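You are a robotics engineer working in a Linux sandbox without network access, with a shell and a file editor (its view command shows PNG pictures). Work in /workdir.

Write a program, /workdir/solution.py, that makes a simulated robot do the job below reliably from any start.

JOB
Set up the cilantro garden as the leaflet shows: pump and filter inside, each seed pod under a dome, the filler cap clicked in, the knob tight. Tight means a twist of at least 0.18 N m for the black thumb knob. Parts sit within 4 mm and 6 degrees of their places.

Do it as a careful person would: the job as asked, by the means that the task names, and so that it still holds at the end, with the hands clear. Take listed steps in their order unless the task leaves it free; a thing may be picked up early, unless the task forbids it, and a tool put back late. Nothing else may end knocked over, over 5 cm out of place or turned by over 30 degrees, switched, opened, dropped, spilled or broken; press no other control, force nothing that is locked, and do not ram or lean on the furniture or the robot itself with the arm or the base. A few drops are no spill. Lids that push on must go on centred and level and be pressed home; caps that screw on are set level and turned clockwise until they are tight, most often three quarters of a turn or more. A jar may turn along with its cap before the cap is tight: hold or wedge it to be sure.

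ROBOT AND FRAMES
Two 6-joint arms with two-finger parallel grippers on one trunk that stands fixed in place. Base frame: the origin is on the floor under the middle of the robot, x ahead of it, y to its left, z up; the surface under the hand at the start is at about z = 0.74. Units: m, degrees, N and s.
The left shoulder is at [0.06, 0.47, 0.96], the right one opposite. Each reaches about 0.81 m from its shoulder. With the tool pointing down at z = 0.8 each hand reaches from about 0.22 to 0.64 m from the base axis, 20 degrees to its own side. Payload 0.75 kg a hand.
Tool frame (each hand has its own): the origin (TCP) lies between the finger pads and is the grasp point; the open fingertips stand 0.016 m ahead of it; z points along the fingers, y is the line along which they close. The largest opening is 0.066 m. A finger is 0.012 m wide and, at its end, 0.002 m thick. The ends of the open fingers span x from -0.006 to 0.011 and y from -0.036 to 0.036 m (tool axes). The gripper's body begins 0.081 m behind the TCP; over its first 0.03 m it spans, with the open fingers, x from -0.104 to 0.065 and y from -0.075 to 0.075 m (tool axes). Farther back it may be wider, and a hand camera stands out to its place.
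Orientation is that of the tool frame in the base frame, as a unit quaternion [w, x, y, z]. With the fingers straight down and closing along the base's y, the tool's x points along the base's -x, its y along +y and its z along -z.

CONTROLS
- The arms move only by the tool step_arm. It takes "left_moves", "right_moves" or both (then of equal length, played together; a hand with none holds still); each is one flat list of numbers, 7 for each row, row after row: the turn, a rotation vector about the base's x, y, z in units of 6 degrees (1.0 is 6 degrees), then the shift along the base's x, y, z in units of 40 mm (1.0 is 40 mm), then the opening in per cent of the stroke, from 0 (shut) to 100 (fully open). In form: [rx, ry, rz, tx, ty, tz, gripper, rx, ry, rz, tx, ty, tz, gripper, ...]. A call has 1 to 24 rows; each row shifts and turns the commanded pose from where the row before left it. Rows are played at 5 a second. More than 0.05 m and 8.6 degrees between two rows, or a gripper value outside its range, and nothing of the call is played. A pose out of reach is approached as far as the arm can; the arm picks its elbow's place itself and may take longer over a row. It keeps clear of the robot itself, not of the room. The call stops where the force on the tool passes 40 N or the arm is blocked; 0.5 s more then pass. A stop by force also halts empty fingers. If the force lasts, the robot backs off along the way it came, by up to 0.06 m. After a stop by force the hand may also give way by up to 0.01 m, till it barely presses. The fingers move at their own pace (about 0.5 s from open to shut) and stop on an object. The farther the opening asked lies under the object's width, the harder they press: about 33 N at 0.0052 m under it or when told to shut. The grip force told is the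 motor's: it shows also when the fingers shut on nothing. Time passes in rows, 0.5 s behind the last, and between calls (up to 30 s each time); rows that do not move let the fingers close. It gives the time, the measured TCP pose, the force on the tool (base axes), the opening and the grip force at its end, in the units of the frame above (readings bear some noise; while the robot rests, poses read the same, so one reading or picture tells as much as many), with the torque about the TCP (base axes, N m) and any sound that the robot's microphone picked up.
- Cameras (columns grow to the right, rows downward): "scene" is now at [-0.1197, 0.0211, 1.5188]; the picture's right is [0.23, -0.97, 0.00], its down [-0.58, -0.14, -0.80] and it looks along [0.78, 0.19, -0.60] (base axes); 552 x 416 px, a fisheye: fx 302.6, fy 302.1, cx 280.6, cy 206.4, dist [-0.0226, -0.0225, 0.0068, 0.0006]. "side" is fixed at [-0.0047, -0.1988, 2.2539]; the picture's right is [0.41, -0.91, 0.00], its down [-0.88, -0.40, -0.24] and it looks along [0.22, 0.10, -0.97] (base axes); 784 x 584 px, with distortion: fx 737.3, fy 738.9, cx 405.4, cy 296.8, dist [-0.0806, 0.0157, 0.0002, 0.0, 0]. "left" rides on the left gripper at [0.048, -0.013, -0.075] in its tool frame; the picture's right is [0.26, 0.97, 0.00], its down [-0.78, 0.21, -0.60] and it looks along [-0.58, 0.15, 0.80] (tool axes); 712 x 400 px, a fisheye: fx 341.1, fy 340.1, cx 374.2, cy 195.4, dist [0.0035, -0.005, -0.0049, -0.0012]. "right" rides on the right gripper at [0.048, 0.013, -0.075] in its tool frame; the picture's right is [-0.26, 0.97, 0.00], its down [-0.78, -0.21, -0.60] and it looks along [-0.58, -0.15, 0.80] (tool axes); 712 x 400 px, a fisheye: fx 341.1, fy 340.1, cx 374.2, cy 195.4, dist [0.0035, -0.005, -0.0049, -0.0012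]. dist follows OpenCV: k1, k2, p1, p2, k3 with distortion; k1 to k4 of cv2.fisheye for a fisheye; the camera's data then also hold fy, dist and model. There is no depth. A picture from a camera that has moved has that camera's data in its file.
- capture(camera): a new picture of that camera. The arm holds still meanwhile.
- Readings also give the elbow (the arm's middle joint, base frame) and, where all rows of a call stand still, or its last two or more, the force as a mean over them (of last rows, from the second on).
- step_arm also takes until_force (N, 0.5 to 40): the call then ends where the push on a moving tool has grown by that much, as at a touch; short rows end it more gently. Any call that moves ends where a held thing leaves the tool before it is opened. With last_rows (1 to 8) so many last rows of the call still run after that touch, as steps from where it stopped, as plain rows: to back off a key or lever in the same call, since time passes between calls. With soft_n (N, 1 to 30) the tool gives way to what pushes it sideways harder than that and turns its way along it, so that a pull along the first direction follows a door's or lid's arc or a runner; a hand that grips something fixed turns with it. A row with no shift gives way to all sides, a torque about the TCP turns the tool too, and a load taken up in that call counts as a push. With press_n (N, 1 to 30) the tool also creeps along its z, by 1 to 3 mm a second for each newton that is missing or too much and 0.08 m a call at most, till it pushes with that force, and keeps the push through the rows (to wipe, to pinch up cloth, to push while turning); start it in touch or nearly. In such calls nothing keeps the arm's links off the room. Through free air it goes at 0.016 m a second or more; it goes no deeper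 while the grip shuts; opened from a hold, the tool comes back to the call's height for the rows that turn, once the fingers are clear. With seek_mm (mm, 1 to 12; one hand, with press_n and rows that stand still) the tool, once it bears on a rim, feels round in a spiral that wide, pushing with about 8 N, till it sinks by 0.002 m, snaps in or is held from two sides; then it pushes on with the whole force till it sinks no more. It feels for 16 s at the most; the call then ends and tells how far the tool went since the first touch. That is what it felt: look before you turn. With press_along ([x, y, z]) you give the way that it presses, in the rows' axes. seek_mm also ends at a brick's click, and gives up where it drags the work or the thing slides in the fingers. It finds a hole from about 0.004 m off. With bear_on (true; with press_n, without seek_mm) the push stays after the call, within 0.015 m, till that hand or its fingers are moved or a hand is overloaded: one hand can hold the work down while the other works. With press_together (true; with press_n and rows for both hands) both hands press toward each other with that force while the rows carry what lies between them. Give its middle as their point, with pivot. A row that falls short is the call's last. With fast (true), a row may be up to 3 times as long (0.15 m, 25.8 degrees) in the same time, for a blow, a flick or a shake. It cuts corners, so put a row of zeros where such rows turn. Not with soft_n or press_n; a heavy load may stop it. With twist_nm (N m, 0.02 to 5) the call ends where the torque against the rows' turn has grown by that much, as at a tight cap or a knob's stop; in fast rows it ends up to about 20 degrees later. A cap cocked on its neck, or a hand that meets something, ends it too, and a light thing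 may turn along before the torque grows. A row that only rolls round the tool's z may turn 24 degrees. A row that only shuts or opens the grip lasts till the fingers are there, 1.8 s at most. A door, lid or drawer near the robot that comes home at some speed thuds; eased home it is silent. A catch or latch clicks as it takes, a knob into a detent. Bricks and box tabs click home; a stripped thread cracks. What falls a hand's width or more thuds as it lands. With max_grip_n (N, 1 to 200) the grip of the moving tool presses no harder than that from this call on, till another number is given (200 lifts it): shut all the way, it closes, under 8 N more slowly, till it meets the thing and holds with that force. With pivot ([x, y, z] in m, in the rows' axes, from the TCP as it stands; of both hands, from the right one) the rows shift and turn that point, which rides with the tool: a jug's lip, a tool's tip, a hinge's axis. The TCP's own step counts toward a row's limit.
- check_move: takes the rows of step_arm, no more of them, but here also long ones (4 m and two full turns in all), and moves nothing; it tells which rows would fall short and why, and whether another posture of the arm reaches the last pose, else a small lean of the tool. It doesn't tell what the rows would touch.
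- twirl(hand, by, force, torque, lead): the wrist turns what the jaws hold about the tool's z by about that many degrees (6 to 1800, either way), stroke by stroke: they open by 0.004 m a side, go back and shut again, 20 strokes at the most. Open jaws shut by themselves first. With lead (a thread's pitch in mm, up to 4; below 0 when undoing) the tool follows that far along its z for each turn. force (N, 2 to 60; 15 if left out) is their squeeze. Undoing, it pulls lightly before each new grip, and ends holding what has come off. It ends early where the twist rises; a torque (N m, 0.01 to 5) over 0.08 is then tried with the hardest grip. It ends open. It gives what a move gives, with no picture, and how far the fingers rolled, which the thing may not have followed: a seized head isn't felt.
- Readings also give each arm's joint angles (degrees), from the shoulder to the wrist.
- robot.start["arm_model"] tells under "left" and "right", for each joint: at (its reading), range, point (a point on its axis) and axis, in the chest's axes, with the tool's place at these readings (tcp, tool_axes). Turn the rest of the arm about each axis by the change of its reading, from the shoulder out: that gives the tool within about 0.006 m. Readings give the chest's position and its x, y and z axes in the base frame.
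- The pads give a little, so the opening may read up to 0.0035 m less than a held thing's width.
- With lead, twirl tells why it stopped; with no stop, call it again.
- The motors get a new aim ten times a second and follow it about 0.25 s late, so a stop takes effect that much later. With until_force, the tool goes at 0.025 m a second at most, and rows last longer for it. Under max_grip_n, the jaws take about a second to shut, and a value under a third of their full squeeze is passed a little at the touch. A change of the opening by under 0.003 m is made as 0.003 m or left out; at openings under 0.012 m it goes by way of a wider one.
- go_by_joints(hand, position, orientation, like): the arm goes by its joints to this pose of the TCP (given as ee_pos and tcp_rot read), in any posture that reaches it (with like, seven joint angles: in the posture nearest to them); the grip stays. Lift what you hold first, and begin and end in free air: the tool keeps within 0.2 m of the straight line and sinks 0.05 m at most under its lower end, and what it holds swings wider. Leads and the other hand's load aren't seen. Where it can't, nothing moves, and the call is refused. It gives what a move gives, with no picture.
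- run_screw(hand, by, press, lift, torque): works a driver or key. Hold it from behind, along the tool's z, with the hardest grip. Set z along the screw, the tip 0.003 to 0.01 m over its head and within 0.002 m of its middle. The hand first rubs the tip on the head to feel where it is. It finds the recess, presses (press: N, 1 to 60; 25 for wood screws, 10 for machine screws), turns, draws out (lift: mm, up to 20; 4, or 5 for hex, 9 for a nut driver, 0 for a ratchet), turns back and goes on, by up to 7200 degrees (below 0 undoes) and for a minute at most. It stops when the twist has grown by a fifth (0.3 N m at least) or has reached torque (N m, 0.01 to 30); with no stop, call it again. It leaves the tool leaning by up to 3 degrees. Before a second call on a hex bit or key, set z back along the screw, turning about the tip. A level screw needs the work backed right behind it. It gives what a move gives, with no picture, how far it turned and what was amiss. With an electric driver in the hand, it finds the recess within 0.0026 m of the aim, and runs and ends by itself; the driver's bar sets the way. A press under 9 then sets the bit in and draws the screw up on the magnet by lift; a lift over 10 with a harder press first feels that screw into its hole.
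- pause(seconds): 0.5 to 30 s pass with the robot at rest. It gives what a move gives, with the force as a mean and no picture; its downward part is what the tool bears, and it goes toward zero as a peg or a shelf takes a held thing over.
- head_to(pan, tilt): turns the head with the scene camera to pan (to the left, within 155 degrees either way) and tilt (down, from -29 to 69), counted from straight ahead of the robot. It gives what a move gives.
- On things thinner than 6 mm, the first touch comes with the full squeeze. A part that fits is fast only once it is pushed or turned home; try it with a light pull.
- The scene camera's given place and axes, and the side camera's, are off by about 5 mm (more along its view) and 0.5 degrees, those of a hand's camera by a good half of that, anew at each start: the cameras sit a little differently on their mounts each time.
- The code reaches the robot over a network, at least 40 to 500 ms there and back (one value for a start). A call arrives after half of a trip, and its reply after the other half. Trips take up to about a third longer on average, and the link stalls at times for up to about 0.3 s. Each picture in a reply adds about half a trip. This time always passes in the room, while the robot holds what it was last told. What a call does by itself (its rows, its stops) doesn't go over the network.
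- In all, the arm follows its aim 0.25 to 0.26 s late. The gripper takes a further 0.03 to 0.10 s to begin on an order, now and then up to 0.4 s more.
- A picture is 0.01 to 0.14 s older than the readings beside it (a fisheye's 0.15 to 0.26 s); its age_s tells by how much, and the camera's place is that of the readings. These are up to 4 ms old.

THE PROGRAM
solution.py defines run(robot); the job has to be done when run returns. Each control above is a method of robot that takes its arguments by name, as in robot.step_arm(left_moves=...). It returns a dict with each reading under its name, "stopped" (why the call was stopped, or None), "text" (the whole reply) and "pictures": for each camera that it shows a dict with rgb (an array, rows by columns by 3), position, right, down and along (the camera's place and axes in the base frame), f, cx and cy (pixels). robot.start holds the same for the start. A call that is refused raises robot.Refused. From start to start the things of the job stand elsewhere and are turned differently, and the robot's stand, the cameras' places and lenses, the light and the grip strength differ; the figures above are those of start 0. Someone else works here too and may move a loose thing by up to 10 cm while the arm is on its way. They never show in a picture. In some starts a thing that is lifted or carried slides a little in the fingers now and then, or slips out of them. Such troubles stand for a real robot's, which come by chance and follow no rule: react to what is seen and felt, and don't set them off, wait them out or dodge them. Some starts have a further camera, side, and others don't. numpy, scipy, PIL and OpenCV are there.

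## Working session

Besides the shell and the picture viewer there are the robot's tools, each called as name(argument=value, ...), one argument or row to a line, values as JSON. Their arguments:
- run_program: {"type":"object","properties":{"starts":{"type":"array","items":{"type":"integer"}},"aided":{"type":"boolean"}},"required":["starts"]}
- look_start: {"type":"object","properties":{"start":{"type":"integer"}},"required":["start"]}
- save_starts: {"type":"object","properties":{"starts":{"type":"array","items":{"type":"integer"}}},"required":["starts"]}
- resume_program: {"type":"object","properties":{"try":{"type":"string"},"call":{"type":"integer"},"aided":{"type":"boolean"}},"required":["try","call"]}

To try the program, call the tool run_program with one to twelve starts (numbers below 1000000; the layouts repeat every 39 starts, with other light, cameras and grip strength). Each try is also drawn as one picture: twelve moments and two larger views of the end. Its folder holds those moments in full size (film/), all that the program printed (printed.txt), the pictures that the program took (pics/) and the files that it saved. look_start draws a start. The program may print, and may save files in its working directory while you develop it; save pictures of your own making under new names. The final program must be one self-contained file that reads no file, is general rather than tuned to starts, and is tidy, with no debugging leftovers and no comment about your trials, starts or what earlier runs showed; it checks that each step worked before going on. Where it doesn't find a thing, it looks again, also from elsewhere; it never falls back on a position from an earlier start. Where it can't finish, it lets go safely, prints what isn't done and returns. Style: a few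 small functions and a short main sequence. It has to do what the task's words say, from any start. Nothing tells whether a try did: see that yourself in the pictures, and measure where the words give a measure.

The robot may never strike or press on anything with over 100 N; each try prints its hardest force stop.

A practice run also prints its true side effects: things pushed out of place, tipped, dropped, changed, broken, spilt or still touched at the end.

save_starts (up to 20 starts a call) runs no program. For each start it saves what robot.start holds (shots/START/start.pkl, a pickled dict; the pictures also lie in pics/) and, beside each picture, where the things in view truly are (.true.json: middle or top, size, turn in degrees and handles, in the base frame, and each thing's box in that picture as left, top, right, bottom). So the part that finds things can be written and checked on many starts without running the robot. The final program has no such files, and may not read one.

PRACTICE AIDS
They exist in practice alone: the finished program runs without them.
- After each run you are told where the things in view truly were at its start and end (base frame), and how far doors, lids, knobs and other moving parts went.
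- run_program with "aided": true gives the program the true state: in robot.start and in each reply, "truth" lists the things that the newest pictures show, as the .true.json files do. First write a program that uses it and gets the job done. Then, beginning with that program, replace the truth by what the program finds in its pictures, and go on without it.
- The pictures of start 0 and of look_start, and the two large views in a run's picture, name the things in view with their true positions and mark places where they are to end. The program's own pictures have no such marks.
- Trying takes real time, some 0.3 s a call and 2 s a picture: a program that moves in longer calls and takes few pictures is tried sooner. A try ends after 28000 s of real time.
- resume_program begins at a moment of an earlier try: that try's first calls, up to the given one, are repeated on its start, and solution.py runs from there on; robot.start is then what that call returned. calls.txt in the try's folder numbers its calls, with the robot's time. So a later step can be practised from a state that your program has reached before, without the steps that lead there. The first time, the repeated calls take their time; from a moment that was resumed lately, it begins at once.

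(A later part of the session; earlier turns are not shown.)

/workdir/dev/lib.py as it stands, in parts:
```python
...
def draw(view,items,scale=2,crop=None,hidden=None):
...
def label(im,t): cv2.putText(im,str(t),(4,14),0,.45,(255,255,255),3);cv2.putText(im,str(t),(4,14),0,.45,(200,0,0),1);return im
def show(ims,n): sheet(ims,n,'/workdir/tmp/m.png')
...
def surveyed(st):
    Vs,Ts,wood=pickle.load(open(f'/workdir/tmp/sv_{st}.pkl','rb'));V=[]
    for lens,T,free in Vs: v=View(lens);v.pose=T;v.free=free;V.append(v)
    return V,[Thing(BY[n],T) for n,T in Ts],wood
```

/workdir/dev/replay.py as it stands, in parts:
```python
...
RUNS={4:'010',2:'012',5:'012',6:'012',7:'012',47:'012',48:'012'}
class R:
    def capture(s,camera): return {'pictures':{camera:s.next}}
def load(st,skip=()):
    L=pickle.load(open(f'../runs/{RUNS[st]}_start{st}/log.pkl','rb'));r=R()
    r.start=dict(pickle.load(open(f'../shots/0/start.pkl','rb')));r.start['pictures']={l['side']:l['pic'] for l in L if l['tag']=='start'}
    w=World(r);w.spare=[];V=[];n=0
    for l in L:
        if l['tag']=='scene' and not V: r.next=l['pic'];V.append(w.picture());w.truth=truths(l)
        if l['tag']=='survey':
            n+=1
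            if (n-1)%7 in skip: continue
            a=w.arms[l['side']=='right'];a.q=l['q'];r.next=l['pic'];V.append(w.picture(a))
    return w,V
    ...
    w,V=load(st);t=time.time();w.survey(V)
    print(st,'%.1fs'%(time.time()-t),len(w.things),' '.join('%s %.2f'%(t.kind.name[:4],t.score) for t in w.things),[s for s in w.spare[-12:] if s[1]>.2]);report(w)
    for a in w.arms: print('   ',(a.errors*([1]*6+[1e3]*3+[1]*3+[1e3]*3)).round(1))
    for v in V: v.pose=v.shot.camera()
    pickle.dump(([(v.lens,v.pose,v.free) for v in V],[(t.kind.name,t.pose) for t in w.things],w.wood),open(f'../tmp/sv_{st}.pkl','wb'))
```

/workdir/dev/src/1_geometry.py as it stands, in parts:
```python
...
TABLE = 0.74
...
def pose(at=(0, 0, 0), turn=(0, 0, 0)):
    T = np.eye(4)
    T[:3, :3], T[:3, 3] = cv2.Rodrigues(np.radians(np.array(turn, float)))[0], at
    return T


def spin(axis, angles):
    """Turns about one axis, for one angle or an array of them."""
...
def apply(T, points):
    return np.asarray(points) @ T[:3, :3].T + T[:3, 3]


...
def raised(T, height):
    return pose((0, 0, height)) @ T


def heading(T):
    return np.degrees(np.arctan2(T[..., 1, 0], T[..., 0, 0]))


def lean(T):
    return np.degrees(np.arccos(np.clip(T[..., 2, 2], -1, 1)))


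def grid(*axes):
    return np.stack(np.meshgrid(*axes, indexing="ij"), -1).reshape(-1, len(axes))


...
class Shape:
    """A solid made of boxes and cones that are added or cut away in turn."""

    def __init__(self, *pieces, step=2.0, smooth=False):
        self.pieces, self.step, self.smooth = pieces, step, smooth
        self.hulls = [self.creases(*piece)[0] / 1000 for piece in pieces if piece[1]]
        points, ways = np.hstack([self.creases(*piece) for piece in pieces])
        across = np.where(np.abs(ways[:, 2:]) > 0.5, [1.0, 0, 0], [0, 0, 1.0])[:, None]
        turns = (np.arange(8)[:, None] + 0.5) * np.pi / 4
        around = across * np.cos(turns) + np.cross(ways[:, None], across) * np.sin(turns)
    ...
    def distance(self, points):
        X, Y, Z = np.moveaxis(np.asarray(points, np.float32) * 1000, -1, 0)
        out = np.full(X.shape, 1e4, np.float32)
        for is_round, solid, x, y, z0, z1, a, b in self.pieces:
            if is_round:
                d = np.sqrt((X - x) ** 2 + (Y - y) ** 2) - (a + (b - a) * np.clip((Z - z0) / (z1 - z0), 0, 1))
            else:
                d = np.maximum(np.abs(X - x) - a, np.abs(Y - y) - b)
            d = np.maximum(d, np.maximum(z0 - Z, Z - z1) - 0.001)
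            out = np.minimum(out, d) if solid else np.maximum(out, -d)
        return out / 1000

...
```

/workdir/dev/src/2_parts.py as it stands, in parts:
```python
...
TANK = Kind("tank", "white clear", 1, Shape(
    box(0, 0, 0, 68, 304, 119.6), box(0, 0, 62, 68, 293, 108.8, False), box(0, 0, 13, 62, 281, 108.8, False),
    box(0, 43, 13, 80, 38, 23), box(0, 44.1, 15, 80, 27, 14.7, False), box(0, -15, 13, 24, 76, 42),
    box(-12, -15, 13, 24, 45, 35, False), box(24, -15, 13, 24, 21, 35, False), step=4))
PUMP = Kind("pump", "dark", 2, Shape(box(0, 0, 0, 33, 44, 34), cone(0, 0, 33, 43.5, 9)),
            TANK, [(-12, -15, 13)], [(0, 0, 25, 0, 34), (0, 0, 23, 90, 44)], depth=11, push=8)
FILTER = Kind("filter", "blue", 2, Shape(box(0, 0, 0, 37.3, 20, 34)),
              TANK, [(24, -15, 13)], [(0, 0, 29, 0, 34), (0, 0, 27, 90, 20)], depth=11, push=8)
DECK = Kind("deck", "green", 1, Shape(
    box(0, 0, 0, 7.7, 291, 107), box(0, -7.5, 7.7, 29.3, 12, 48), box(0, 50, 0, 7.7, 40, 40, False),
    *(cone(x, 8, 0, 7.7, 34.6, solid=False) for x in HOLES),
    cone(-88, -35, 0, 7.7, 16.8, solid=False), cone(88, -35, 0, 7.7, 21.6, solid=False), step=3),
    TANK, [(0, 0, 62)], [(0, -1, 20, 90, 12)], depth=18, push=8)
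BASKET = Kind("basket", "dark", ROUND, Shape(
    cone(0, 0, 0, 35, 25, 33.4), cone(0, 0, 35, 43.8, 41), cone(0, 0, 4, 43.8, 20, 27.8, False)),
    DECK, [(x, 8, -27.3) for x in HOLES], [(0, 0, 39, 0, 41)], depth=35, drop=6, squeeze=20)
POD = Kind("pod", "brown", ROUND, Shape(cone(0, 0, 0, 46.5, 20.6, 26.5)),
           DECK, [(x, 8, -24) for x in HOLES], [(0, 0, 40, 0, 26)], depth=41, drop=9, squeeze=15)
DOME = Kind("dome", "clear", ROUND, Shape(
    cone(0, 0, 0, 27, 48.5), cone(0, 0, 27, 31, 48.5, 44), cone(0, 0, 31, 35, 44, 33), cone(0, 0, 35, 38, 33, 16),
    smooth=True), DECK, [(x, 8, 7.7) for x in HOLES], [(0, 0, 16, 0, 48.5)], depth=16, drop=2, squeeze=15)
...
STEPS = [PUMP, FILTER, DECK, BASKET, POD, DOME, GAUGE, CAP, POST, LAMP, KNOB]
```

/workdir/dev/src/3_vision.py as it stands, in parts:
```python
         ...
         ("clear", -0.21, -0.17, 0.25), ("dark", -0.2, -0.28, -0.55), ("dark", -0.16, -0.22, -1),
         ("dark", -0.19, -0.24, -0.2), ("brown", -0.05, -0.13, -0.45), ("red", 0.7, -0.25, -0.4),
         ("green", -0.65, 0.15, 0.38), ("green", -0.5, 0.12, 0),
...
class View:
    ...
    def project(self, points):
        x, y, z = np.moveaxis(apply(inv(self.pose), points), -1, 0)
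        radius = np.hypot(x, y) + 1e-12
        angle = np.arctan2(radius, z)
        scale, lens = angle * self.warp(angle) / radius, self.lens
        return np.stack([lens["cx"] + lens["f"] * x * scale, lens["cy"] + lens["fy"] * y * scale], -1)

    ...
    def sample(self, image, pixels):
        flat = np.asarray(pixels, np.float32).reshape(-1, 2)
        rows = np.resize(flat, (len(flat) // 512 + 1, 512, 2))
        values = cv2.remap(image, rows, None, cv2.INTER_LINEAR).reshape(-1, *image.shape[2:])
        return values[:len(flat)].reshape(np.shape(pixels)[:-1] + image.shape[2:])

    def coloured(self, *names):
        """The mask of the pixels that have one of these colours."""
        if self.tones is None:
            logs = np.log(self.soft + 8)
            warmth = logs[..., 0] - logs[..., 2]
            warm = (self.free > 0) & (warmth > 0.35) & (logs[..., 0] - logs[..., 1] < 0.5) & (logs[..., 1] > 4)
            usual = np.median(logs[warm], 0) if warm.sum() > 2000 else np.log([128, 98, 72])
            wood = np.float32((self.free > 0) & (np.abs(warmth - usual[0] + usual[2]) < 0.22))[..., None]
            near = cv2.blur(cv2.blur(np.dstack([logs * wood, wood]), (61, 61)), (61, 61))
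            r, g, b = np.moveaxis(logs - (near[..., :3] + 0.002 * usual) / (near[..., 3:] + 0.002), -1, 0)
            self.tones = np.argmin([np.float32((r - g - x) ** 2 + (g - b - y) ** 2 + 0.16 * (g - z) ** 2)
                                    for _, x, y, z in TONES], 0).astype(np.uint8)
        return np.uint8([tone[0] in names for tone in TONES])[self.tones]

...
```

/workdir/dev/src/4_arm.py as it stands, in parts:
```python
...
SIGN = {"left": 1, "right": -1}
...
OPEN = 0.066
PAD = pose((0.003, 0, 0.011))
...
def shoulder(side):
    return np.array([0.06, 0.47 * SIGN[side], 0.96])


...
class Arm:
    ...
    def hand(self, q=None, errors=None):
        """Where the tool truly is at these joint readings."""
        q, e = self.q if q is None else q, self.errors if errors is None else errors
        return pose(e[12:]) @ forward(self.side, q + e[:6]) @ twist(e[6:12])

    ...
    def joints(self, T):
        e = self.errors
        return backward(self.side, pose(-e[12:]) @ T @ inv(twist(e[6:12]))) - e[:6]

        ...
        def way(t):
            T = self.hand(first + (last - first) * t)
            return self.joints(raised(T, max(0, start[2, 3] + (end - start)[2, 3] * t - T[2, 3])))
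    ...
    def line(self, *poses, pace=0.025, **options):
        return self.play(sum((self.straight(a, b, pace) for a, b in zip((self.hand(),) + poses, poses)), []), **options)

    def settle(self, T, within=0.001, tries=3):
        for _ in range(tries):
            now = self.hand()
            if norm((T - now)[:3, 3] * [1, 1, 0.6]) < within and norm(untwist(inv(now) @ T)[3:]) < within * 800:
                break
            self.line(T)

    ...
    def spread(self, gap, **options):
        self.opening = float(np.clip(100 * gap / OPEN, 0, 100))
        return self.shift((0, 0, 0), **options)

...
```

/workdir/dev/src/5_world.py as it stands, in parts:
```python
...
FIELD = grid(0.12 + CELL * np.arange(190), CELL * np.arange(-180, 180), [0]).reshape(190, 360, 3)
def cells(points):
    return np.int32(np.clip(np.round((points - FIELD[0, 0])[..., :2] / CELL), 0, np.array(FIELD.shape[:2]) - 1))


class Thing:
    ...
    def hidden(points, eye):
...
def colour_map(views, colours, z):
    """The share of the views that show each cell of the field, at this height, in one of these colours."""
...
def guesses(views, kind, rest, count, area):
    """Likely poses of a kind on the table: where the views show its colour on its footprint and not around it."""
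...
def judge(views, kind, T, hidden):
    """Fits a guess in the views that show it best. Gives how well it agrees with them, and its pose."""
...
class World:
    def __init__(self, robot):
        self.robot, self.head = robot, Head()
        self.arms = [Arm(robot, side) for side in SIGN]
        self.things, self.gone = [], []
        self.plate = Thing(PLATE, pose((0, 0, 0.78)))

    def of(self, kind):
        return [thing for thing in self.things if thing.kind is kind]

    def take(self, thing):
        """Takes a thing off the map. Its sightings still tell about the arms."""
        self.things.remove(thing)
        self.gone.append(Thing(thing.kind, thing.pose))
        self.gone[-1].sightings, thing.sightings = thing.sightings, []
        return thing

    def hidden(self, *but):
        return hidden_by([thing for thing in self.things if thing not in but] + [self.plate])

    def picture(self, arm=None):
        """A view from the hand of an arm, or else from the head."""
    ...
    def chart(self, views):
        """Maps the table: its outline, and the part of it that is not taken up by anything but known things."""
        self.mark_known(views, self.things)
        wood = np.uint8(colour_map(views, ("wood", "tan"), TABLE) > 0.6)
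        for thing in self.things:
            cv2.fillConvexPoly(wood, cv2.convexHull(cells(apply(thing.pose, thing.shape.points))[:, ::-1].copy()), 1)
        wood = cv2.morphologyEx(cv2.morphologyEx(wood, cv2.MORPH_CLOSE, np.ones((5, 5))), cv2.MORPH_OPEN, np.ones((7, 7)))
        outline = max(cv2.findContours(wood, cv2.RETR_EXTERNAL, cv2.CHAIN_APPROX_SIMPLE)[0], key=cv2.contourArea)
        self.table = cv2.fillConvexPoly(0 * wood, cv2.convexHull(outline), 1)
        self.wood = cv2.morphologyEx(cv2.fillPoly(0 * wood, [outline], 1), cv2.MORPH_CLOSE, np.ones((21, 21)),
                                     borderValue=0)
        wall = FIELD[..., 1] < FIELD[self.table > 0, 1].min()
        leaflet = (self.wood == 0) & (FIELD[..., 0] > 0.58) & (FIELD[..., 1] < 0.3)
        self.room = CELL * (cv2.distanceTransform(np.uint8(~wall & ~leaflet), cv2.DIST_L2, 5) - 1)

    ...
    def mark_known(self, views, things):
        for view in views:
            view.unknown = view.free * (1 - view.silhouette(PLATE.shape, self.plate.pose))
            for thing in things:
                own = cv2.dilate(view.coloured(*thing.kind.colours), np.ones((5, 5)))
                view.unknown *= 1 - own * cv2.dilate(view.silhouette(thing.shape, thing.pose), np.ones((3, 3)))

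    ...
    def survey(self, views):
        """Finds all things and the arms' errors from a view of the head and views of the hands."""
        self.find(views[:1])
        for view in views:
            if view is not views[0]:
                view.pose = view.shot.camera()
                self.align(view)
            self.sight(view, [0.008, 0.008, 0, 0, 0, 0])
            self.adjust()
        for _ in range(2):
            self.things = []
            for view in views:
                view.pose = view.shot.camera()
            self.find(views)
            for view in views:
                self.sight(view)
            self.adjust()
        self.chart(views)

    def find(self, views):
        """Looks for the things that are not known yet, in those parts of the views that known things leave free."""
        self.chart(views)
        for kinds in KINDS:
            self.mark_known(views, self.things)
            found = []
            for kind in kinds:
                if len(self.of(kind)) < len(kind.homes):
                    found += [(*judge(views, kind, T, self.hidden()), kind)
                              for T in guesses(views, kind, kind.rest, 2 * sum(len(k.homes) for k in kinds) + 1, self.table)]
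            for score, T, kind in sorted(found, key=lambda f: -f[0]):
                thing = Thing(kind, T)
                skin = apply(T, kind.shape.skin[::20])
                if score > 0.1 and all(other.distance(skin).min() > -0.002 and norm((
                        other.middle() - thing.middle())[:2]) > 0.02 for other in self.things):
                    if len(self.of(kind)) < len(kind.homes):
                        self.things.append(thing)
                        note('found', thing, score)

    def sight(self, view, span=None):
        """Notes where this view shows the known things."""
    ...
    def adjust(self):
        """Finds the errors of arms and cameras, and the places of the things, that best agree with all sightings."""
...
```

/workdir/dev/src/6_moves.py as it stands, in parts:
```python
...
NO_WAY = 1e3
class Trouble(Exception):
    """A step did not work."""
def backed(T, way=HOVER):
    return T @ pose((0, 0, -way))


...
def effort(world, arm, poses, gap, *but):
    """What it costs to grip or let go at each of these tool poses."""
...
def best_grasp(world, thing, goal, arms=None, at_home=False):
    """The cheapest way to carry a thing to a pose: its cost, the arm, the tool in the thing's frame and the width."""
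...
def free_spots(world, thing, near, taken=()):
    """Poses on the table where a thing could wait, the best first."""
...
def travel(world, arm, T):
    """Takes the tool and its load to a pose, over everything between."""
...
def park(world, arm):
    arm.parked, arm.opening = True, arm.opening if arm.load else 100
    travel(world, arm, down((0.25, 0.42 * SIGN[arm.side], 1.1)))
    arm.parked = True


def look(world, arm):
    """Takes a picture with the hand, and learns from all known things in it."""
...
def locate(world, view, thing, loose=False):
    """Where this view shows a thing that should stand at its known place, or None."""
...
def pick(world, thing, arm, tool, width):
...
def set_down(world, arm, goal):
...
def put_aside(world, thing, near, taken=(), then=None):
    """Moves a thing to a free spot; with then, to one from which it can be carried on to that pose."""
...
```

```bash
cd /workdir/dev; . ~/.env
sed -i 's/^\(\s*\)note(/\1DBG(/' src/5_world.py src/6_moves.py
python - <<'E'
p='src/5_world.py';s=open(p).read()
s=s.replace('''        wood = np.uint8(colour_map(views, ("wood", "tan"), TABLE) > 0.6)
        for thing in self.things:
''','''        self.bare |= colour_map(views, ("wood", "tan"), TABLE) > 0.6
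        wood = np.uint8(self.bare)
        for thing in self.things:
''')
s=s.replace("        self.things, self.gone = [], []\n","        self.things, self.gone, self.bare = [], [], FIELD[..., 0] < 0\n")
s=s.replace("            self.things = []\n","            self.things, self.bare = [], FIELD[..., 0] < 0\n")
open(p,'w').write(s)
E
cat > src/7_tank.py <<'E'
# ---------------------------------------------------------------- bringing the tank within reach

BENCH = 0.33 + 0.03j
SHELF = pose((0.115, 0.0, 0.825))
PINCHES = [(complex(x, y), 0) for x in (-0.1, -0.055, 0.055, 0.1) for y in (-0.0571, 0.0571)] + [
    (-0.0571j, 0), (-0.1463, 90), (0.1463, 90)]


def search(world, thing):
    """Finds a thing again that is not where it was."""
    before = world.take(thing).pose
    for arm in world.arms:
        if not arm.parked:
            park(world, arm)
    view = world.picture()
    world.find([view])
    found = [other for other in world.of(thing.kind) if not other.sightings and other.home is None]
    if not found:
        raise Trouble(f"the {thing.kind.name} is lost")
    if thing.kind is TANK and abs(heading(found[0].pose @ inv(before))) > 90:
        found[0].pose = found[0].pose @ spin(2, 180)
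    world.sight(view)
    world.adjust()
    return found[0]


def slide(place, turn, pinch, shift):
    """The tank's place and turn (complex numbers) after a point of it is pulled along a straight line."""
    lever = pinch * turn
    before = np.angle(lever * np.conj(shift))
    after = 2 * np.arctan(np.tan(before / 2) * np.exp(-np.abs(shift * lever) / (np.abs(lever) ** 2 + 0.09 ** 2)))
    swing = np.exp(1j * (after - before))
    return place + lever + shift - lever * swing, turn * swing


def tank_pose(place, turn):
    return pose((place.real, place.imag, TABLE), (0, 0, np.angle(turn, deg=True)))


def off_bench(place, turn):
    return np.abs(place - BENCH) + 0.12 * np.abs(turn.real)


def reachable(*points):
    spans = [np.abs(np.array(np.broadcast_arrays(*points)) - complex(*shoulder(side)[:2])) for side in SIGN]
    return np.any([span.max(0) < 0.585 for span in spans], 0) & (points[-1].real > 0.25)


def pulls(world, tank):
    """Plans of two pulls that bring the tank to the bench, the best first.

    Gives for each the first pinch, the tank's poses in the first pull and in both, and the things in the way."""
    start = complex(*tank.pose[:2, 3]), complex(*tank.pose[:2, 0])
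    spots, span = np.array([p for p, _ in PINCHES]), np.arange(-0.3, 0.301, 0.015)
    k, shift = (x.ravel() for x in np.meshgrid(np.arange(len(spots)), (span[:, None] + 1j * span).ravel()))
    held = start[0] + spots[k] * start[1]
    k, shift = (x[reachable(held, held + shift) & (np.abs(shift) > 0.01)] for x in (k, shift))
    place, turn = (x[:, None] for x in slide(*start, spots[k], shift))
    held, goal = place + spots * turn, BENCH + spots * 1j * np.sign(turn.imag)
    second = np.where(reachable(held, goal) & (off_bench(place, turn) > 0.012), goal - held, 0)
    cost = (8 * np.maximum(0.01, off_bench(*slide(place, turn, spots, second))) + off_bench(place, turn) / 2
            + np.abs(shift)[:, None] + np.abs(second) + 0.1 * (second != 0))
    i, j = np.unravel_index(np.argsort(cost, None)[:4000], cost.shape)
    shares = np.linspace(0, 1, 9)
    places, turns = np.concatenate([slide(*start, spots[k[i], None], shift[i, None] * shares),
                                    slide(place[i], turn[i], spots[j, None], second[i, j, None] * shares)], 2)
    others = [thing for thing in world.things if thing is not tank and thing.pose[2, 3] < 0.8]
    gaps = []
    for thing in others:
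        rim = apply(thing.pose, thing.shape.points[::len(thing.shape.points) // 16]) @ [1, 1j, 0]
        local = (rim - places[..., None]) / turns[..., None]
        gaps.append(np.maximum(np.abs(local.real) - 0.152, np.abs(local.imag) - 0.06).min(2))
    gaps = np.array(gaps)
    blocked = gaps[..., 1:].min(2) < np.clip(gaps[..., 0] - 0.002, 0.012, 0.025)
    corners = places[..., None] + turns[..., None] * (grid((-0.152, 0, 0.152), (-0.06, 0.06)) @ [1, 1j])
    room = world.room[tuple(np.moveaxis(cells(np.stack([corners.real, corners.imag, 0 * corners.real], -1)), -1, 0))].min(2)
    fine = (room.min(1) > min(0.02, room[0, 0] - 0.004)) & (corners.real.min((1, 2)) > 0.215)
    cost = cost[i, j] + np.array([0.1 + 2 * thing.shape.radius for thing in others]) @ blocked + 5 * ~fine
    for n in np.argsort(cost)[:300]:
        poses = [tank_pose(*state) for state in zip(places[n], turns[n])]
        yield PINCHES[k[i[n]]], poses[:9], poses, [thing for thing, hit in zip(others, blocked[:, n]) if hit]


def best_pinch(world, tank, pinch, poses, blockers):
    """The arm and the tool's pose in the tank's frame for a pull, or None."""
    grips = pose((pinch[0].real, pinch[0].imag, 0.043)) @ spin(2, pinch[1] + np.array([0, 180]))
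    tools = (grips[:, None] @ spin(1, 180 + np.array([-20, -10, 0, 10, 20])) @ inv(PAD)).reshape(-1, 4, 4)
    path = np.array(poses)[::2, None] @ tools
    costs = np.array([effort(world, arm, path, 0.024, tank, *blockers).sum(0)
                      + NO_WAY * (np.abs(np.diff(arm.joints(path), axis=0)).max((0, 2)) > 90) for arm in world.arms])
    side, k = np.unravel_index(costs.argmin(), costs.shape)
    return (world.arms[side], tools[k]) if costs.min() < NO_WAY else None


def pull(world, tank, arm, tool, poses):
    arm.opening = 100
    travel(world, arm, backed(tank.pose @ tool, 0.07))
    seen = locate(world, look(world, arm), tank)
    if seen is None:
        return
    arm.opening = 100 * 0.026 / OPEN
    arm.line(backed(seen @ tool, 0.045))
    arm.settle(backed(seen @ tool, 0.045), 0.003, 1)
    arm.line(seen @ tool, pace=0.012)
    arm.settle(seen @ tool, 0.002, 2)
    arm.spread(0, max_grip_n=200)
    arm.line(*(T @ tool for T in poses[1:]), pace=0.012)
    lag = (poses[-1] @ tool - arm.hand())[:3, 3] * [1, 1, 0]
    DBG("pull", arm, poses[-1] @ tool)
    arm.shift(lag, 3)
    arm.shift(-0.8 * lag, 2)
    tank.pose, sightings = poses[-1], tank.sightings
    arm.spread(0.026)
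    arm.line(backed(arm.hand(), 0.06), pace=0.015)
    world.gone.append(Thing(TANK, poses[0]))
    world.gone[-1].sightings, tank.sightings = sightings, []


def bring_tank(world):
    """Pulls the tank to where both hands reach all of it. The deck waits on the robot's base meanwhile."""
    for _ in range(24):
        tank, deck = world.of(TANK)[0], world.of(DECK)[0]
        if off_bench(complex(*tank.pose[:2, 3]), complex(*tank.pose[:2, 0])) < 0.025:
            return
        if deck.pose[2, 3] < 0.8:
            spot = SHELF @ spin(2, 90 * np.sign(deck.pose[1, 0]))
            plan = best_grasp(world, deck, raised(spot, 0.008))
            DBG("plan", deck, plan)
            pick(world, deck, *plan[1:])
            set_down(world, plan[1], spot)
        for pinch, poses, swept, blockers in pulls(world, tank):
            how = best_pinch(world, tank, pinch, poses, blockers)
            if how and all(best_grasp(world, thing, thing.pose)[0] < NO_WAY for thing in blockers):
                break
        else:
            raise Trouble("there is no way to pull the tank near")
        DBG("pulls", pinch, swept, blockers, how)
        if blockers:
            side = -1 if blockers[0].kind in (BASKET, POD, DOME) else 1
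            taken = [apply(T, TANK.shape.points * [1.12, 1.3, 1]) for T in swept]
            put_aside(world, blockers[0], (0.4, 0.35 * side, 0), taken)
        else:
            pull(world, tank, *how, poses)
            search(world, tank)
    raise Trouble("the tank does not come near")


E
sed -i 's/\[1-5\]_\*/[1-8]_*/' lib.py; sed -i '1a def DBG(*a): pass' lib.py
cat >> replay.py <<'E'
E
python - <<'E'
p='replay.py';s=open(p).read()
s=s.replace("class R:\n","class R:\n    def pause(s,seconds): return s.start\n").replace("a.q=l['q'];r.next","a.note=lambda r:0;a.q=l['q'];r.next")
s=s.replace("' '.join('%s %.2f'%(t.kind.name[:4],t.score) for t in w.things),[s for s in w.spare[-12:] if s[1]>.2]","")
s=s.replace("for t in w.things],w.wood)","for t in w.things],(w.wood,w.room,w.table))")
open(p,'w').write(s)
E
python replay.py 0 > ../tmp/o0 2>&1 & python replay.py 1 > ../tmp/o1 2>&1; wait; cat ../tmp/o0 ../tmp/o1 | grep -v '^    \[' | cut -c1-224
```

```text
4 32.0s 22
   mean [-1.3  1.3] maxdev [2.5 1.8] yaw [ 0.3  0.8 -2.8  0.2]
5 31.8s 22
   mean [ 6.2 -2.4] maxdev [3.3 1.5] yaw [ 0.2 -0.7 -1.  -0.4]
7 31.4s 21
   mean [ 0.3 -2.2] maxdev [1.8 1.7] yaw [ 0.2 -0.2  0.1  0.3]
48 31.4s 21
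   mean [7.7 0.4] maxdev [56.6  6.4] yaw [0.1 1.  1.9 0.3]
2 32.2s 22
   mean [ 0.7 -3. ] maxdev [2.5 1.8] yaw [ 0.1  0.1 -0.4 -0.6]
6 32.2s 22
   mean [-2.1 -1.9] maxdev [2.2 1.4] yaw [-0.  -1.2 -0.2 -0.6]
47 31.9s 22
   mean [ 0.6 -3.5] maxdev [4. 3.] yaw [-0.1  0.3 -1.5 -0.8]
```

```bash
cd /workdir/dev; . ~/.env
cat >> lib.py <<'E'
class FakeRobot:
    start=pickle.load(open('/workdir/shots/0/start.pkl','rb'))
def offline(st):
    V,T,maps=surveyed(st);w=World(FakeRobot);w.things=T;w.wood,w.room,w.table=maps;w.bare=w.wood>0;return w,V
E
cat > a.py <<'E'
from lib import *
ims=[]
w,V=offline(48);w.mark_known(V,w.things)
print([(g[:2,3].round(2).tolist(),round(float(judge(V,POD,g,w.hidden())[0]),2)) for g in guesses(V,POD,POD.rest,9,w.table)])
T=pose((.408,-.132,.74))
for v in V:
    uv=v.project(T[:3,3]+[0,0,.02])
    if v.sample(v.free,uv[None])[0]:
        c=lambda im:cv2.resize(cv2.getRectSubPix(im,(100,100),tuple(map(float,uv))),None,fx=2.5,fy=2.5)
        ims+=[c(draw(v,[(POD.shape,T)],1)),c(np.uint8(np.dstack([v.coloured('brown'),v.coloured('dark'),v.unknown*.4])*255))]
show(ims,8)
E
python a.py
```

```text
[([0.19, -0.46], 0.0), ([0.18, -0.44], 0.0), ([0.18, -0.52], 0.0), ([0.18, -0.48], 0.0), ([0.18, -0.39], 0.0), ([0.17, -0.35], 0.01), ([0.16, -0.28], 0.0), ([0.23, 0.48], 0.0), ([0.46, -0.24], 0.0)]
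```

View /workdir/tmp/m.png

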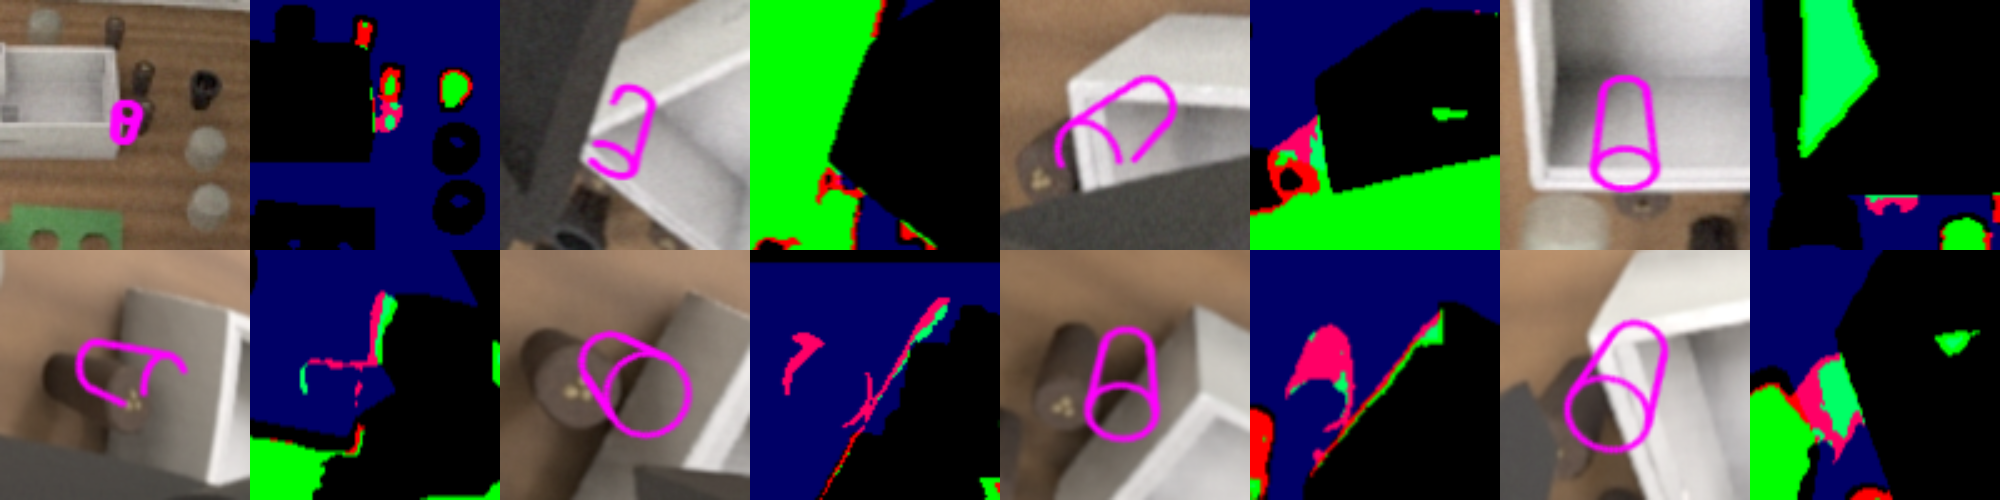

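```bash
cd /workdir/dev; . ~/.env
python - <<'E'
p='src/3_vision.py';s=open(p).read()
s=s.replace('("brown", -0.05, -0.13, -0.45), ("red", 0.7, -0.25, -0.4),','("brown", -0.05, -0.13, -0.45), ("brown", -0.05, -0.14, -0.1),\n         ("red", 0.7, -0.25, -0.4),')
s=s.replace("np.abs(warmth - usual[0] + usual[2]) < 0.22))","np.abs(warmth - usual[0] + usual[2]) < 0.2) & (logs[..., 1] > usual[1] - 0.45))")
open(p,'w').write(s)
p='src/5_world.py';s=open(p).read()
s=s.replace("self.table = cv2.fillConvexPoly(0 * wood, cv2.convexHull(outline), 1)","self.table = cv2.erode(cv2.fillConvexPoly(0 * wood, cv2.convexHull(outline), 1), np.ones((5, 5)))")
s=s.replace("FIELD[self.table > 0, 1].min()","FIELD[self.wood > 0, 1].min()")
s=s.replace("        for kinds in KINDS:\n            self.mark_known","        for kinds in KINDS * 2:\n            if all(len(self.of(kind)) == len(kind.homes) for kind in kinds):\n                continue\n            self.mark_known")
open(p,'w').write(s)
E
sed -i 's/^if __name__==.__main__.:/SC=[]\nimport lib\nlib.DBG=lambda k,*a:SC.append("%s %.2f"%(a[0].kind.name[:3],a[1])) if k=="found" else 0\n&/; s/len(w.things),)/len(w.things)," ".join(SC[-len(w.things):]))/' replay.py
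python replay.py 0 > ../tmp/o0 2>&1 & python replay.py 1 > ../tmp/o1 2>&1; wait; cat ../tmp/o0 ../tmp/o1 | grep -v '^    \[' | cut -c1-224
cat > a.py <<'E'
import lib
from lib import *
w,V=offline(4)
def assembly(w,place,yaw):
    w.things=[Thing(TANK,pose((*place,TABLE),(0,0,yaw)))];out=[]
    for kind in STEPS:
        base=w.of(kind.on)[0];arm=w.arms[kind in(BASKET,POD,DOME,DECK)]
        for home in kind.homes:
            goal=base.pose@home;best=np.full(len(LEANS),NO_WAY)
            for grip,width in kind.grips:
                tools=kind.turns[:,None]@grip@spin(1,180-LEANS)@inv(PAD)
                best=np.minimum(best,effort(w,arm,raised(goal,kind.drop)@tools,width+RELEASE).min(0))
            if kind is POST: out.append('post '+' '.join('%d:%.1f'%(l,c) for l,c in zip(LEANS,best) if c<NO_WAY and abs(l)>=40))
            elif kind is KNOB: out.append('knob %.1f'%best[LEANS==0][0])
            else: out.append('%s %.1f[%d,%d]'%(kind.name[:3],best.min(),*(LEANS[best<8][[0,-1]] if best.min()<8 else (0,0))))
            w.things.append(Thing(kind,goal))
    print(place,yaw,' '.join(out))
for yaw in (-90,90):
    for place in ((.33,.03),(.31,.03),(.31,.0)): assembly(w,place,yaw)
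E
time python a.py
```

```text
4 37.0s 22 dec 0.72 tan 0.64 lam 0.72 pos 0.63 gau 0.51 cap 0.78 fil 0.56 bas 0.70 bas 0.70 bas 0.69 bas 0.69 pum 0.68 kno 0.66 pod 0.61 pod 0.58 pod 0.54 pod 0.51 dom 0.38 dom 0.38 dom 0.38 dom 0.35 blo 0.42
   mean [-1.3  1.2] maxdev [2.6 1.8] yaw [ 0.3  0.8 -2.8  0.2]
5 36.4s 22 dec 0.76 tan 0.65 lam 0.76 pos 0.61 gau 0.45 cap 0.78 fil 0.72 bas 0.73 bas 0.72 bas 0.70 bas 0.68 kno 0.66 pum 0.65 pod 0.69 pod 0.67 pod 0.63 pod 0.57 dom 0.54 dom 0.50 dom 0.47 dom 0.43 blo 0.39
   mean [ 6.1 -2.4] maxdev [3.2 1.5] yaw [ 0.3 -0.7 -1.  -0.4]
7 38.9s 22 dec 0.74 tan 0.70 lam 0.80 pos 0.77 gau 0.55 cap 0.86 fil 0.64 bas 0.71 bas 0.64 pum 0.62 bas 0.61 bas 0.51 kno 0.50 pod 0.70 pod 0.64 pod 0.60 pod 0.58 dom 0.54 dom 0.45 dom 0.44 dom 0.41 blo 0.52
   mean [ 0.2 -2.2] maxdev [1.7 1.6] yaw [0.1 0.2 0.1 0.3]
48 37.2s 22 dec 0.70 tan 0.64 lam 0.83 pos 0.66 gau 0.44 cap 0.89 fil 0.42 bas 0.71 bas 0.71 bas 0.69 bas 0.65 kno 0.61 pum 0.61 pod 0.73 pod 0.60 pod 0.48 pod 0.38 dom 0.48 dom 0.30 dom 0.30 dom 0.28 blo 0.44
   mean [4.  0.9] maxdev [1.6 1.8] yaw [0.  1.4 1.9 0.3]
2 38.0s 22 dec 0.75 tan 0.50 lam 0.73 pos 0.57 gau 0.51 cap 0.91 fil 0.68 bas 0.73 bas 0.71 kno 0.68 bas 0.67 bas 0.66 pum 0.66 pod 0.63 pod 0.53 pod 0.53 pod 0.32 dom 0.42 dom 0.41 dom 0.38 dom 0.29 blo 0.38
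   mean [ 0.7 -3. ] maxdev [2.5 1.9] yaw [ 0.1  0.1 -0.4 -0.6]
6 36.7s 22 dec 0.76 tan 0.50 lam 0.76 pos 0.64 gau 0.57 fil 0.81 cap 0.76 bas 0.76 bas 0.74 bas 0.72 bas 0.72 pum 0.60 kno 0.51 pod 0.60 pod 0.58 pod 0.57 pod 0.51 dom 0.42 dom 0.38 dom 0.38 dom 0.31 blo 0.45
   mean [-2.1 -2. ] maxdev [2.2 1.5] yaw [ 0.1 -1.2 -0.2 -0.6]
47 42.1s 22 dec 0.70 tan 0.75 lam 0.57 pos 0.62 gau 0.50 fil 0.65 cap 0.58 bas 0.73 bas 0.70 bas 0.69 pum 0.61 bas 0.59 kno 0.56 pod 0.67 pod 0.67 pod 0.62 pod 0.55 dom 0.54 dom 0.43 dom 0.42 dom 0.40 blo 0.37
   mean [ 0.6 -3.5] maxdev [4. 3.] yaw [-0.1  0.3 -1.5 -0.8]
(0.33, 0.03) -90 pum 1000.0[0,0] fil 1000.0[0,0] dec 0.4[-30,50] bas 0.4[-60,60] bas 3.2[-50,60] bas 0.4[-60,60] bas 1.5[-40,60] pod 1.0[-60,60] pod 3.9[-50,60] pod 1.0[-60,60] pod 2.1[-50,60] dom 0.0[-60,60] dom 2.2[-50,60] dom 0.0[-50,60] dom 0.9[-50,60] gau 0.0[-40,50] cap 1.4[-30,30] post -60:4.0 -50:2.8 -40:1.8 40:1.8 50:2.8 60:4.0 lam 0.0[-60,60] knob 0.4
(0.31, 0.03) -90 pum 1000.0[0,0] fil 1000.0[0,0] dec 0.3[-30,50] bas 0.4[-60,60] bas 2.8[-50,50] bas 0.4[-60,60] bas 1.3[-40,50] pod 1.0[-60,60] pod 3.5[-40,60] pod 1.0[-60,60] pod 1.9[-50,60] dom 0.0[-60,60] dom 1.9[-40,60] dom 0.0[-50,60] dom 0.7[-50,60] gau 0.0[-30,50] cap 1.2[-30,30] post -60:4.0 -50:2.8 -40:1.8 40:1.8 50:2.8 60:4.0 lam 0.0[-60,60] knob 0.4
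(0.31, 0.0) -90 pum 1000.0[0,0] fil 1000.0[0,0] dec 0.0[-30,50] bas 0.4[-60,60] bas 1.9[-50,50] bas 0.4[-60,60] bas 0.8[-40,50] pod 1.0[-60,60] pod 2.6[-40,60] pod 1.0[-60,60] pod 1.4[-50,60] dom 0.0[-60,60] dom 1.2[-40,60] dom 0.0[-50,60] dom 0.4[-50,60] gau 0.0[-30,50] cap 2.1[-30,30] post -60:4.0 -50:2.8 -40:1.8 40:1.8 50:2.8 60:4.0 lam 0.0[-60,60] knob 0.5
(0.33, 0.03) 90 pum 1000.0[0,0] fil 1000.0[0,0] dec 0.4[-40,60] bas 2.9[-50,50] bas 0.4[-60,60] bas 1.3[-40,50] bas 0.4[-60,50] pod 3.5[-40,60] pod 1.0[-60,60] pod 1.9[-40,60] pod 1.0[-60,60] dom 2.0[-40,60] dom 0.0[-60,60] dom 0.7[-40,60] dom 0.0[-50,60] gau 2.7[-50,50] cap 1.0[-60,60] post -50:2.8 -40:1.8 40:1.8 50:2.8 60:4.0 lam 0.0[-60,60] knob 0.4
(0.31, 0.03) 90 pum 1000.0[0,0] fil 1000.0[0,0] dec 0.3[-30,50] bas 2.5[-50,50] bas 0.4[-60,60] bas 1.2[-40,50] bas 0.4[-60,50] pod 3.2[-40,60] pod 1.0[-60,60] pod 1.8[-50,30] pod 1.0[-60,60] dom 1.7[-40,60] dom 0.0[-60,60] dom 0.6[-50,60] dom 0.0[-50,50] gau 2.3[-50,50] cap 1.0[-60,60] post -50:2.8 -40:1.8 40:1.8 50:2.8 60:4.0 lam 0.0[-60,60] knob 0.4
(0.31, 0.0) 90 pum 1000.0[0,0] fil 1000.0[0,0] dec 0.0[-30,50] bas 1.8[-50,50] bas 0.4[-60,60] bas 0.7[-40,50] bas 0.4[-60,60] pod 2.4[-40,30] pod 1.0[-60,60] pod 1.2[-50,30] pod 1.0[-60,60] dom 1.1[-40,60] dom 0.0[-60,60] dom 0.3[-50,60] dom 0.0[-50,60] gau 3.0[-50,50] cap 1.0[-60,60] post -50:2.8 -40:1.8 40:1.8 50:2.8 60:4.0 lam 0.0[-60,60] knob 0.4
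real	0m4.409s
user	0m4.316s
sys	0m0.088s
```

```bash
cd /workdir/dev; . ~/.env
python - <<'E'
p='src/1_geometry.py';s=open(p).read()
s=s.replace("d = np.maximum(d, np.maximum(z0 - Z, Z - z1) - 0.001)","d = np.maximum(d, (np.maximum(z0 - Z, Z - z1) if solid else z0 - Z) - 0.001)")
s=s.replace("that are added or cut away in turn.","that are added in turn, or cut away together with all above them.")
open(p,'w').write(s)
p='src/2_parts.py';s=open(p).read()
s=s.replace("[(0, 0, 25, 0, 34), (0, 0, 23, 90, 44)]","[(0, 0, 27, 0, 34), (0, 0, 25, 90, 44)]").replace("[(0, 0, 29, 0, 34), (0, 0, 27, 90, 20)]","[(0, 0, 31, 0, 34), (0, 0, 28, 90, 20)]")
open(p,'w').write(s)
p='src/7_tank.py';s=open(p).read()
s=s.replace("BENCH = 0.33 + 0.03j","BENCH = 0.325 + 0.02j")
open(p,'w').write(s)
E
python a.py | cut -c1-70 | sed -n '1p;4p'
cat > a.py <<'E'
import lib
from lib import *
def top(w,extra=()):
    im=cv2.resize(np.uint8(np.dstack([w.wood*90,w.wood*70,(w.room<0)*120])),None,fx=2,fy=2,interpolation=0)
    f=lambda P:cv2.convexHull(np.int32(((P-FIELD[0,0])[:,1::-1]/CELL*2)))
    for t in w.things: cv2.fillConvexPoly(im,f(apply(t.pose,t.shape.points)),(200,200,200))
    for P,c in extra: cv2.polylines(im,[f(P)],True,c)
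    return np.ascontiguousarray(im[::-1,::-1][60:,40:-40])
if __name__=='__main__':
  ims=[]
  for st in (4,2,5,6,7,47,48):
    w,V=offline(st);tank,deck=w.of(TANK)[0],w.of(DECK)[0];t0=time.time();log=[];ex=[];w0=[Thing(t.kind,t.pose) for t in w.things]
    if st==4: tank.pose=pose((.56,.0,TABLE),(0,0,178))
    spot=SHELF@spin(2,-90);p=best_grasp(w,deck,raised(spot,.008));log.append('deck %.1f %s'%(p[0],p[1] and p[1].side));deck.pose=spot
    for it in range(20):
        if off_bench(complex(*tank.pose[:2,3]),complex(*tank.pose[:2,0]))<.025: break
        for n,(pinch,poses,swept,blockers) in enumerate(pulls(w,tank)):
            how=best_pinch(w,tank,pinch,poses,blockers)
            if how and all(best_grasp(w,t,t.pose)[0]<NO_WAY for t in blockers): break
        else: log.append('NO WAY');break
        if blockers:
            b=blockers[0];side=-1 if b.kind in(BASKET,POD,DOME) else 1
            b.pose=next(free_spots(w,b,(.4,.35*side,0),[apply(T,TANK.shape.points*[1.12,1.3,1]) for T in swept]));log.append(b.kind.name);ex.append((apply(b.pose,b.shape.points),(255,0,0)))
        else:
            tank.pose=poses[-1];log.append('pull#%d %s %s'%(n,how[0].side,np.round(pinch[0],2)));ex+=[(apply(T,TANK.shape.points),[(0,255,0),(255,255,0),(0,255,255)][it%3]) for T in poses[::4]]
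    print(st,'%.0fs'%(time.time()-t0),log,tank.pose[:2,3],round(heading(tank.pose)))
    T=w.things;w.things=w0;ims.append(label(top(w,ex),st));w.things=T
    out=[]
    for kind in STEPS:
        base=w.of(kind.on)[0]
        for home in kind.homes:
            p,t=min([(best_grasp(w,t,base.pose@raised(home,kind.drop),at_home=True),t) for t in w.of(kind) if t.home is None],key=lambda p:p[0][0])
            out.append('%s %.1f%s%d'%(kind.name[:3],p[0],p[1].side[0],180-lean(t.pose@p[2])) if p[1] else kind.name+' NONE');t.pose=base.pose@home;t.home=home
    print('    %.0fs'%(time.time()-t0),' '.join(out))
  show(ims,3)
E
cp a.py dry.py; python dry.py
```

```text
(0.33, 0.03) -90 pum 0.0[-20,30] fil 0.8[-20,10] dec 0.4[-30,50] bas 0
(0.33, 0.03) 90 pum 0.2[-20,20] fil 0.7[-20,10] dec 0.4[-40,60] bas 2.
4 4s ['deck 0.1 left', 'basket', 'pod', 'dome', 'dome', 'pull#0 right (0.1+0.06j)', 'pull#0 right (-0.1+0.06j)'] [0.3275 0.0193] 93
    8s pum 0.4l10 fil 1.0l0 dec 0.1l0 bas 3.3r30 bas 0.4r0 bas 1.6r10 bas 0.4r0 pod 3.9r30 pod 1.0r0 pod 2.2r19 pod 2.6r19 dom 2.5r30 dom 0.2r0 dom 1.0r20 dom 0.3r10 gau 3.7l20 cap 1.2l10 pos 5.7l40 lam 2.1l10 kno 2.2l0
2 6s ['deck 0.1 left', 'cap', 'basket', 'basket', 'pump', 'pod', 'dome', 'pull#0 left (0.06+0.06j)', 'pull#0 right (-0.06+0.06j)'] [0.3247 0.0252] 92
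    9s pum 0.4l10 fil 1.0l10 dec 0.1l0 bas 3.6r30 bas 0.4r0 bas 1.7r19 bas 0.4r0 pod 4.2r30 pod 1.0r0 pod 2.3r19 pod 3.5r19 dom 2.7r30 dom 0.2r0 dom 1.1r20 dom 3.0r30 gau 3.2l20 cap 1.1l0 pos 5.7l40 lam 4.5l20 kno 0.8l0
5 2s ['deck 0.1 left', 'pod', 'dome', 'pull#0 left (0.06-0.06j)', 'pull#0 left (-0-0.06j)'] [0.3215 0.0234] -95
    6s pump NONE fil 0.9l0 dec 0.1l0 bas 0.4r0 bas 3.9r30 bas 0.4r0 bas 1.8r19 pod 1.0r0 pod 4.5r30 pod 1.1r10 pod 5.1r30 dom 0.1r0 dom 3.0r30 dom 0.3r10 dom 1.6r20 gau 0.1l0 cap 1.4l10 pos 6.0l30 lam 1.8l0 kno 1.9l0
6 3s ['deck 0.1 left', 'filter', 'dome', 'dome', 'pull#0 left (0.1+0.06j)', 'pull#0 left (-0.06+0.06j)'] [0.3253 0.0239] 93
    6s pum 0.4l10 fil 0.8l0 dec 0.1l0 bas 3.4r30 bas 0.4r0 bas 2.0r19 bas 3.9r30 pod 4.0r30 pod 1.0r0 pod 2.2r10 pod 1.1r10 dom 2.6r30 dom 0.1r0 dom 1.1r20 dom 3.6r30 gau 8.5l40 cap 1.2l10 pos 5.7l40 lam 2.9l0 kno 0.8l0
7 3s ['deck 0.1 right', 'post', 'gauge', 'pump', 'knob', 'pull#0 right (0.06+0.06j)'] [0.3287 0.025 ] -90
    7s pum 0.3l0 fil 1.0l10 dec 0.1l0 bas 0.4r0 bas 4.0r30 bas 0.8r10 bas 1.9r19 pod 1.0r0 pod 4.6r30 pod 1.1r10 pod 3.5r30 dom 0.1r0 dom 3.1r30 dom 0.7r10 dom 2.9r30 gau 0.1l0 cap 6.2r30 pos 5.7l40 lam 5.5l19 kno 0.8l0
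47 0s ['deck 0.1 left', 'pull#0 left (-0-0.06j)'] [0.3322 0.0222] -88
    4s pum 0.1l0 fil 1.0l10 dec 0.1l0 bas 0.4r0 bas 3.8r30 bas 0.7r10 bas 5.9l40 pod 1.0r0 pod 4.4r30 pod 1.0r0 pod 4.7l30 dom 0.1r0 dom 2.9r30 dom 0.3r10 dom 3.7r30 gau 0.1l0 cap 1.9l10 pos 6.2l30 lamp NONE kno 1.9l0
48 1s ['deck 0.1 left', 'gauge', 'pull#0 left (-0-0.06j)'] [0.3261 0.0318] -90
    5s pum 5.2l19 fil 1.7l10 dec 0.1l0 bas 0.4r0 bas 4.3r30 bas 0.4r0 bas 2.0r19 pod 1.0r0 pod 4.9r30 pod 1.0r0 pod 2.9r19 dom 0.1r0 dom 3.3r30 dom 0.3r10 dom 4.5r30 gau 0.1l0 cap 1.5l10 pos 6.7l40 lam 1.8l0 kno 1.3l0
```

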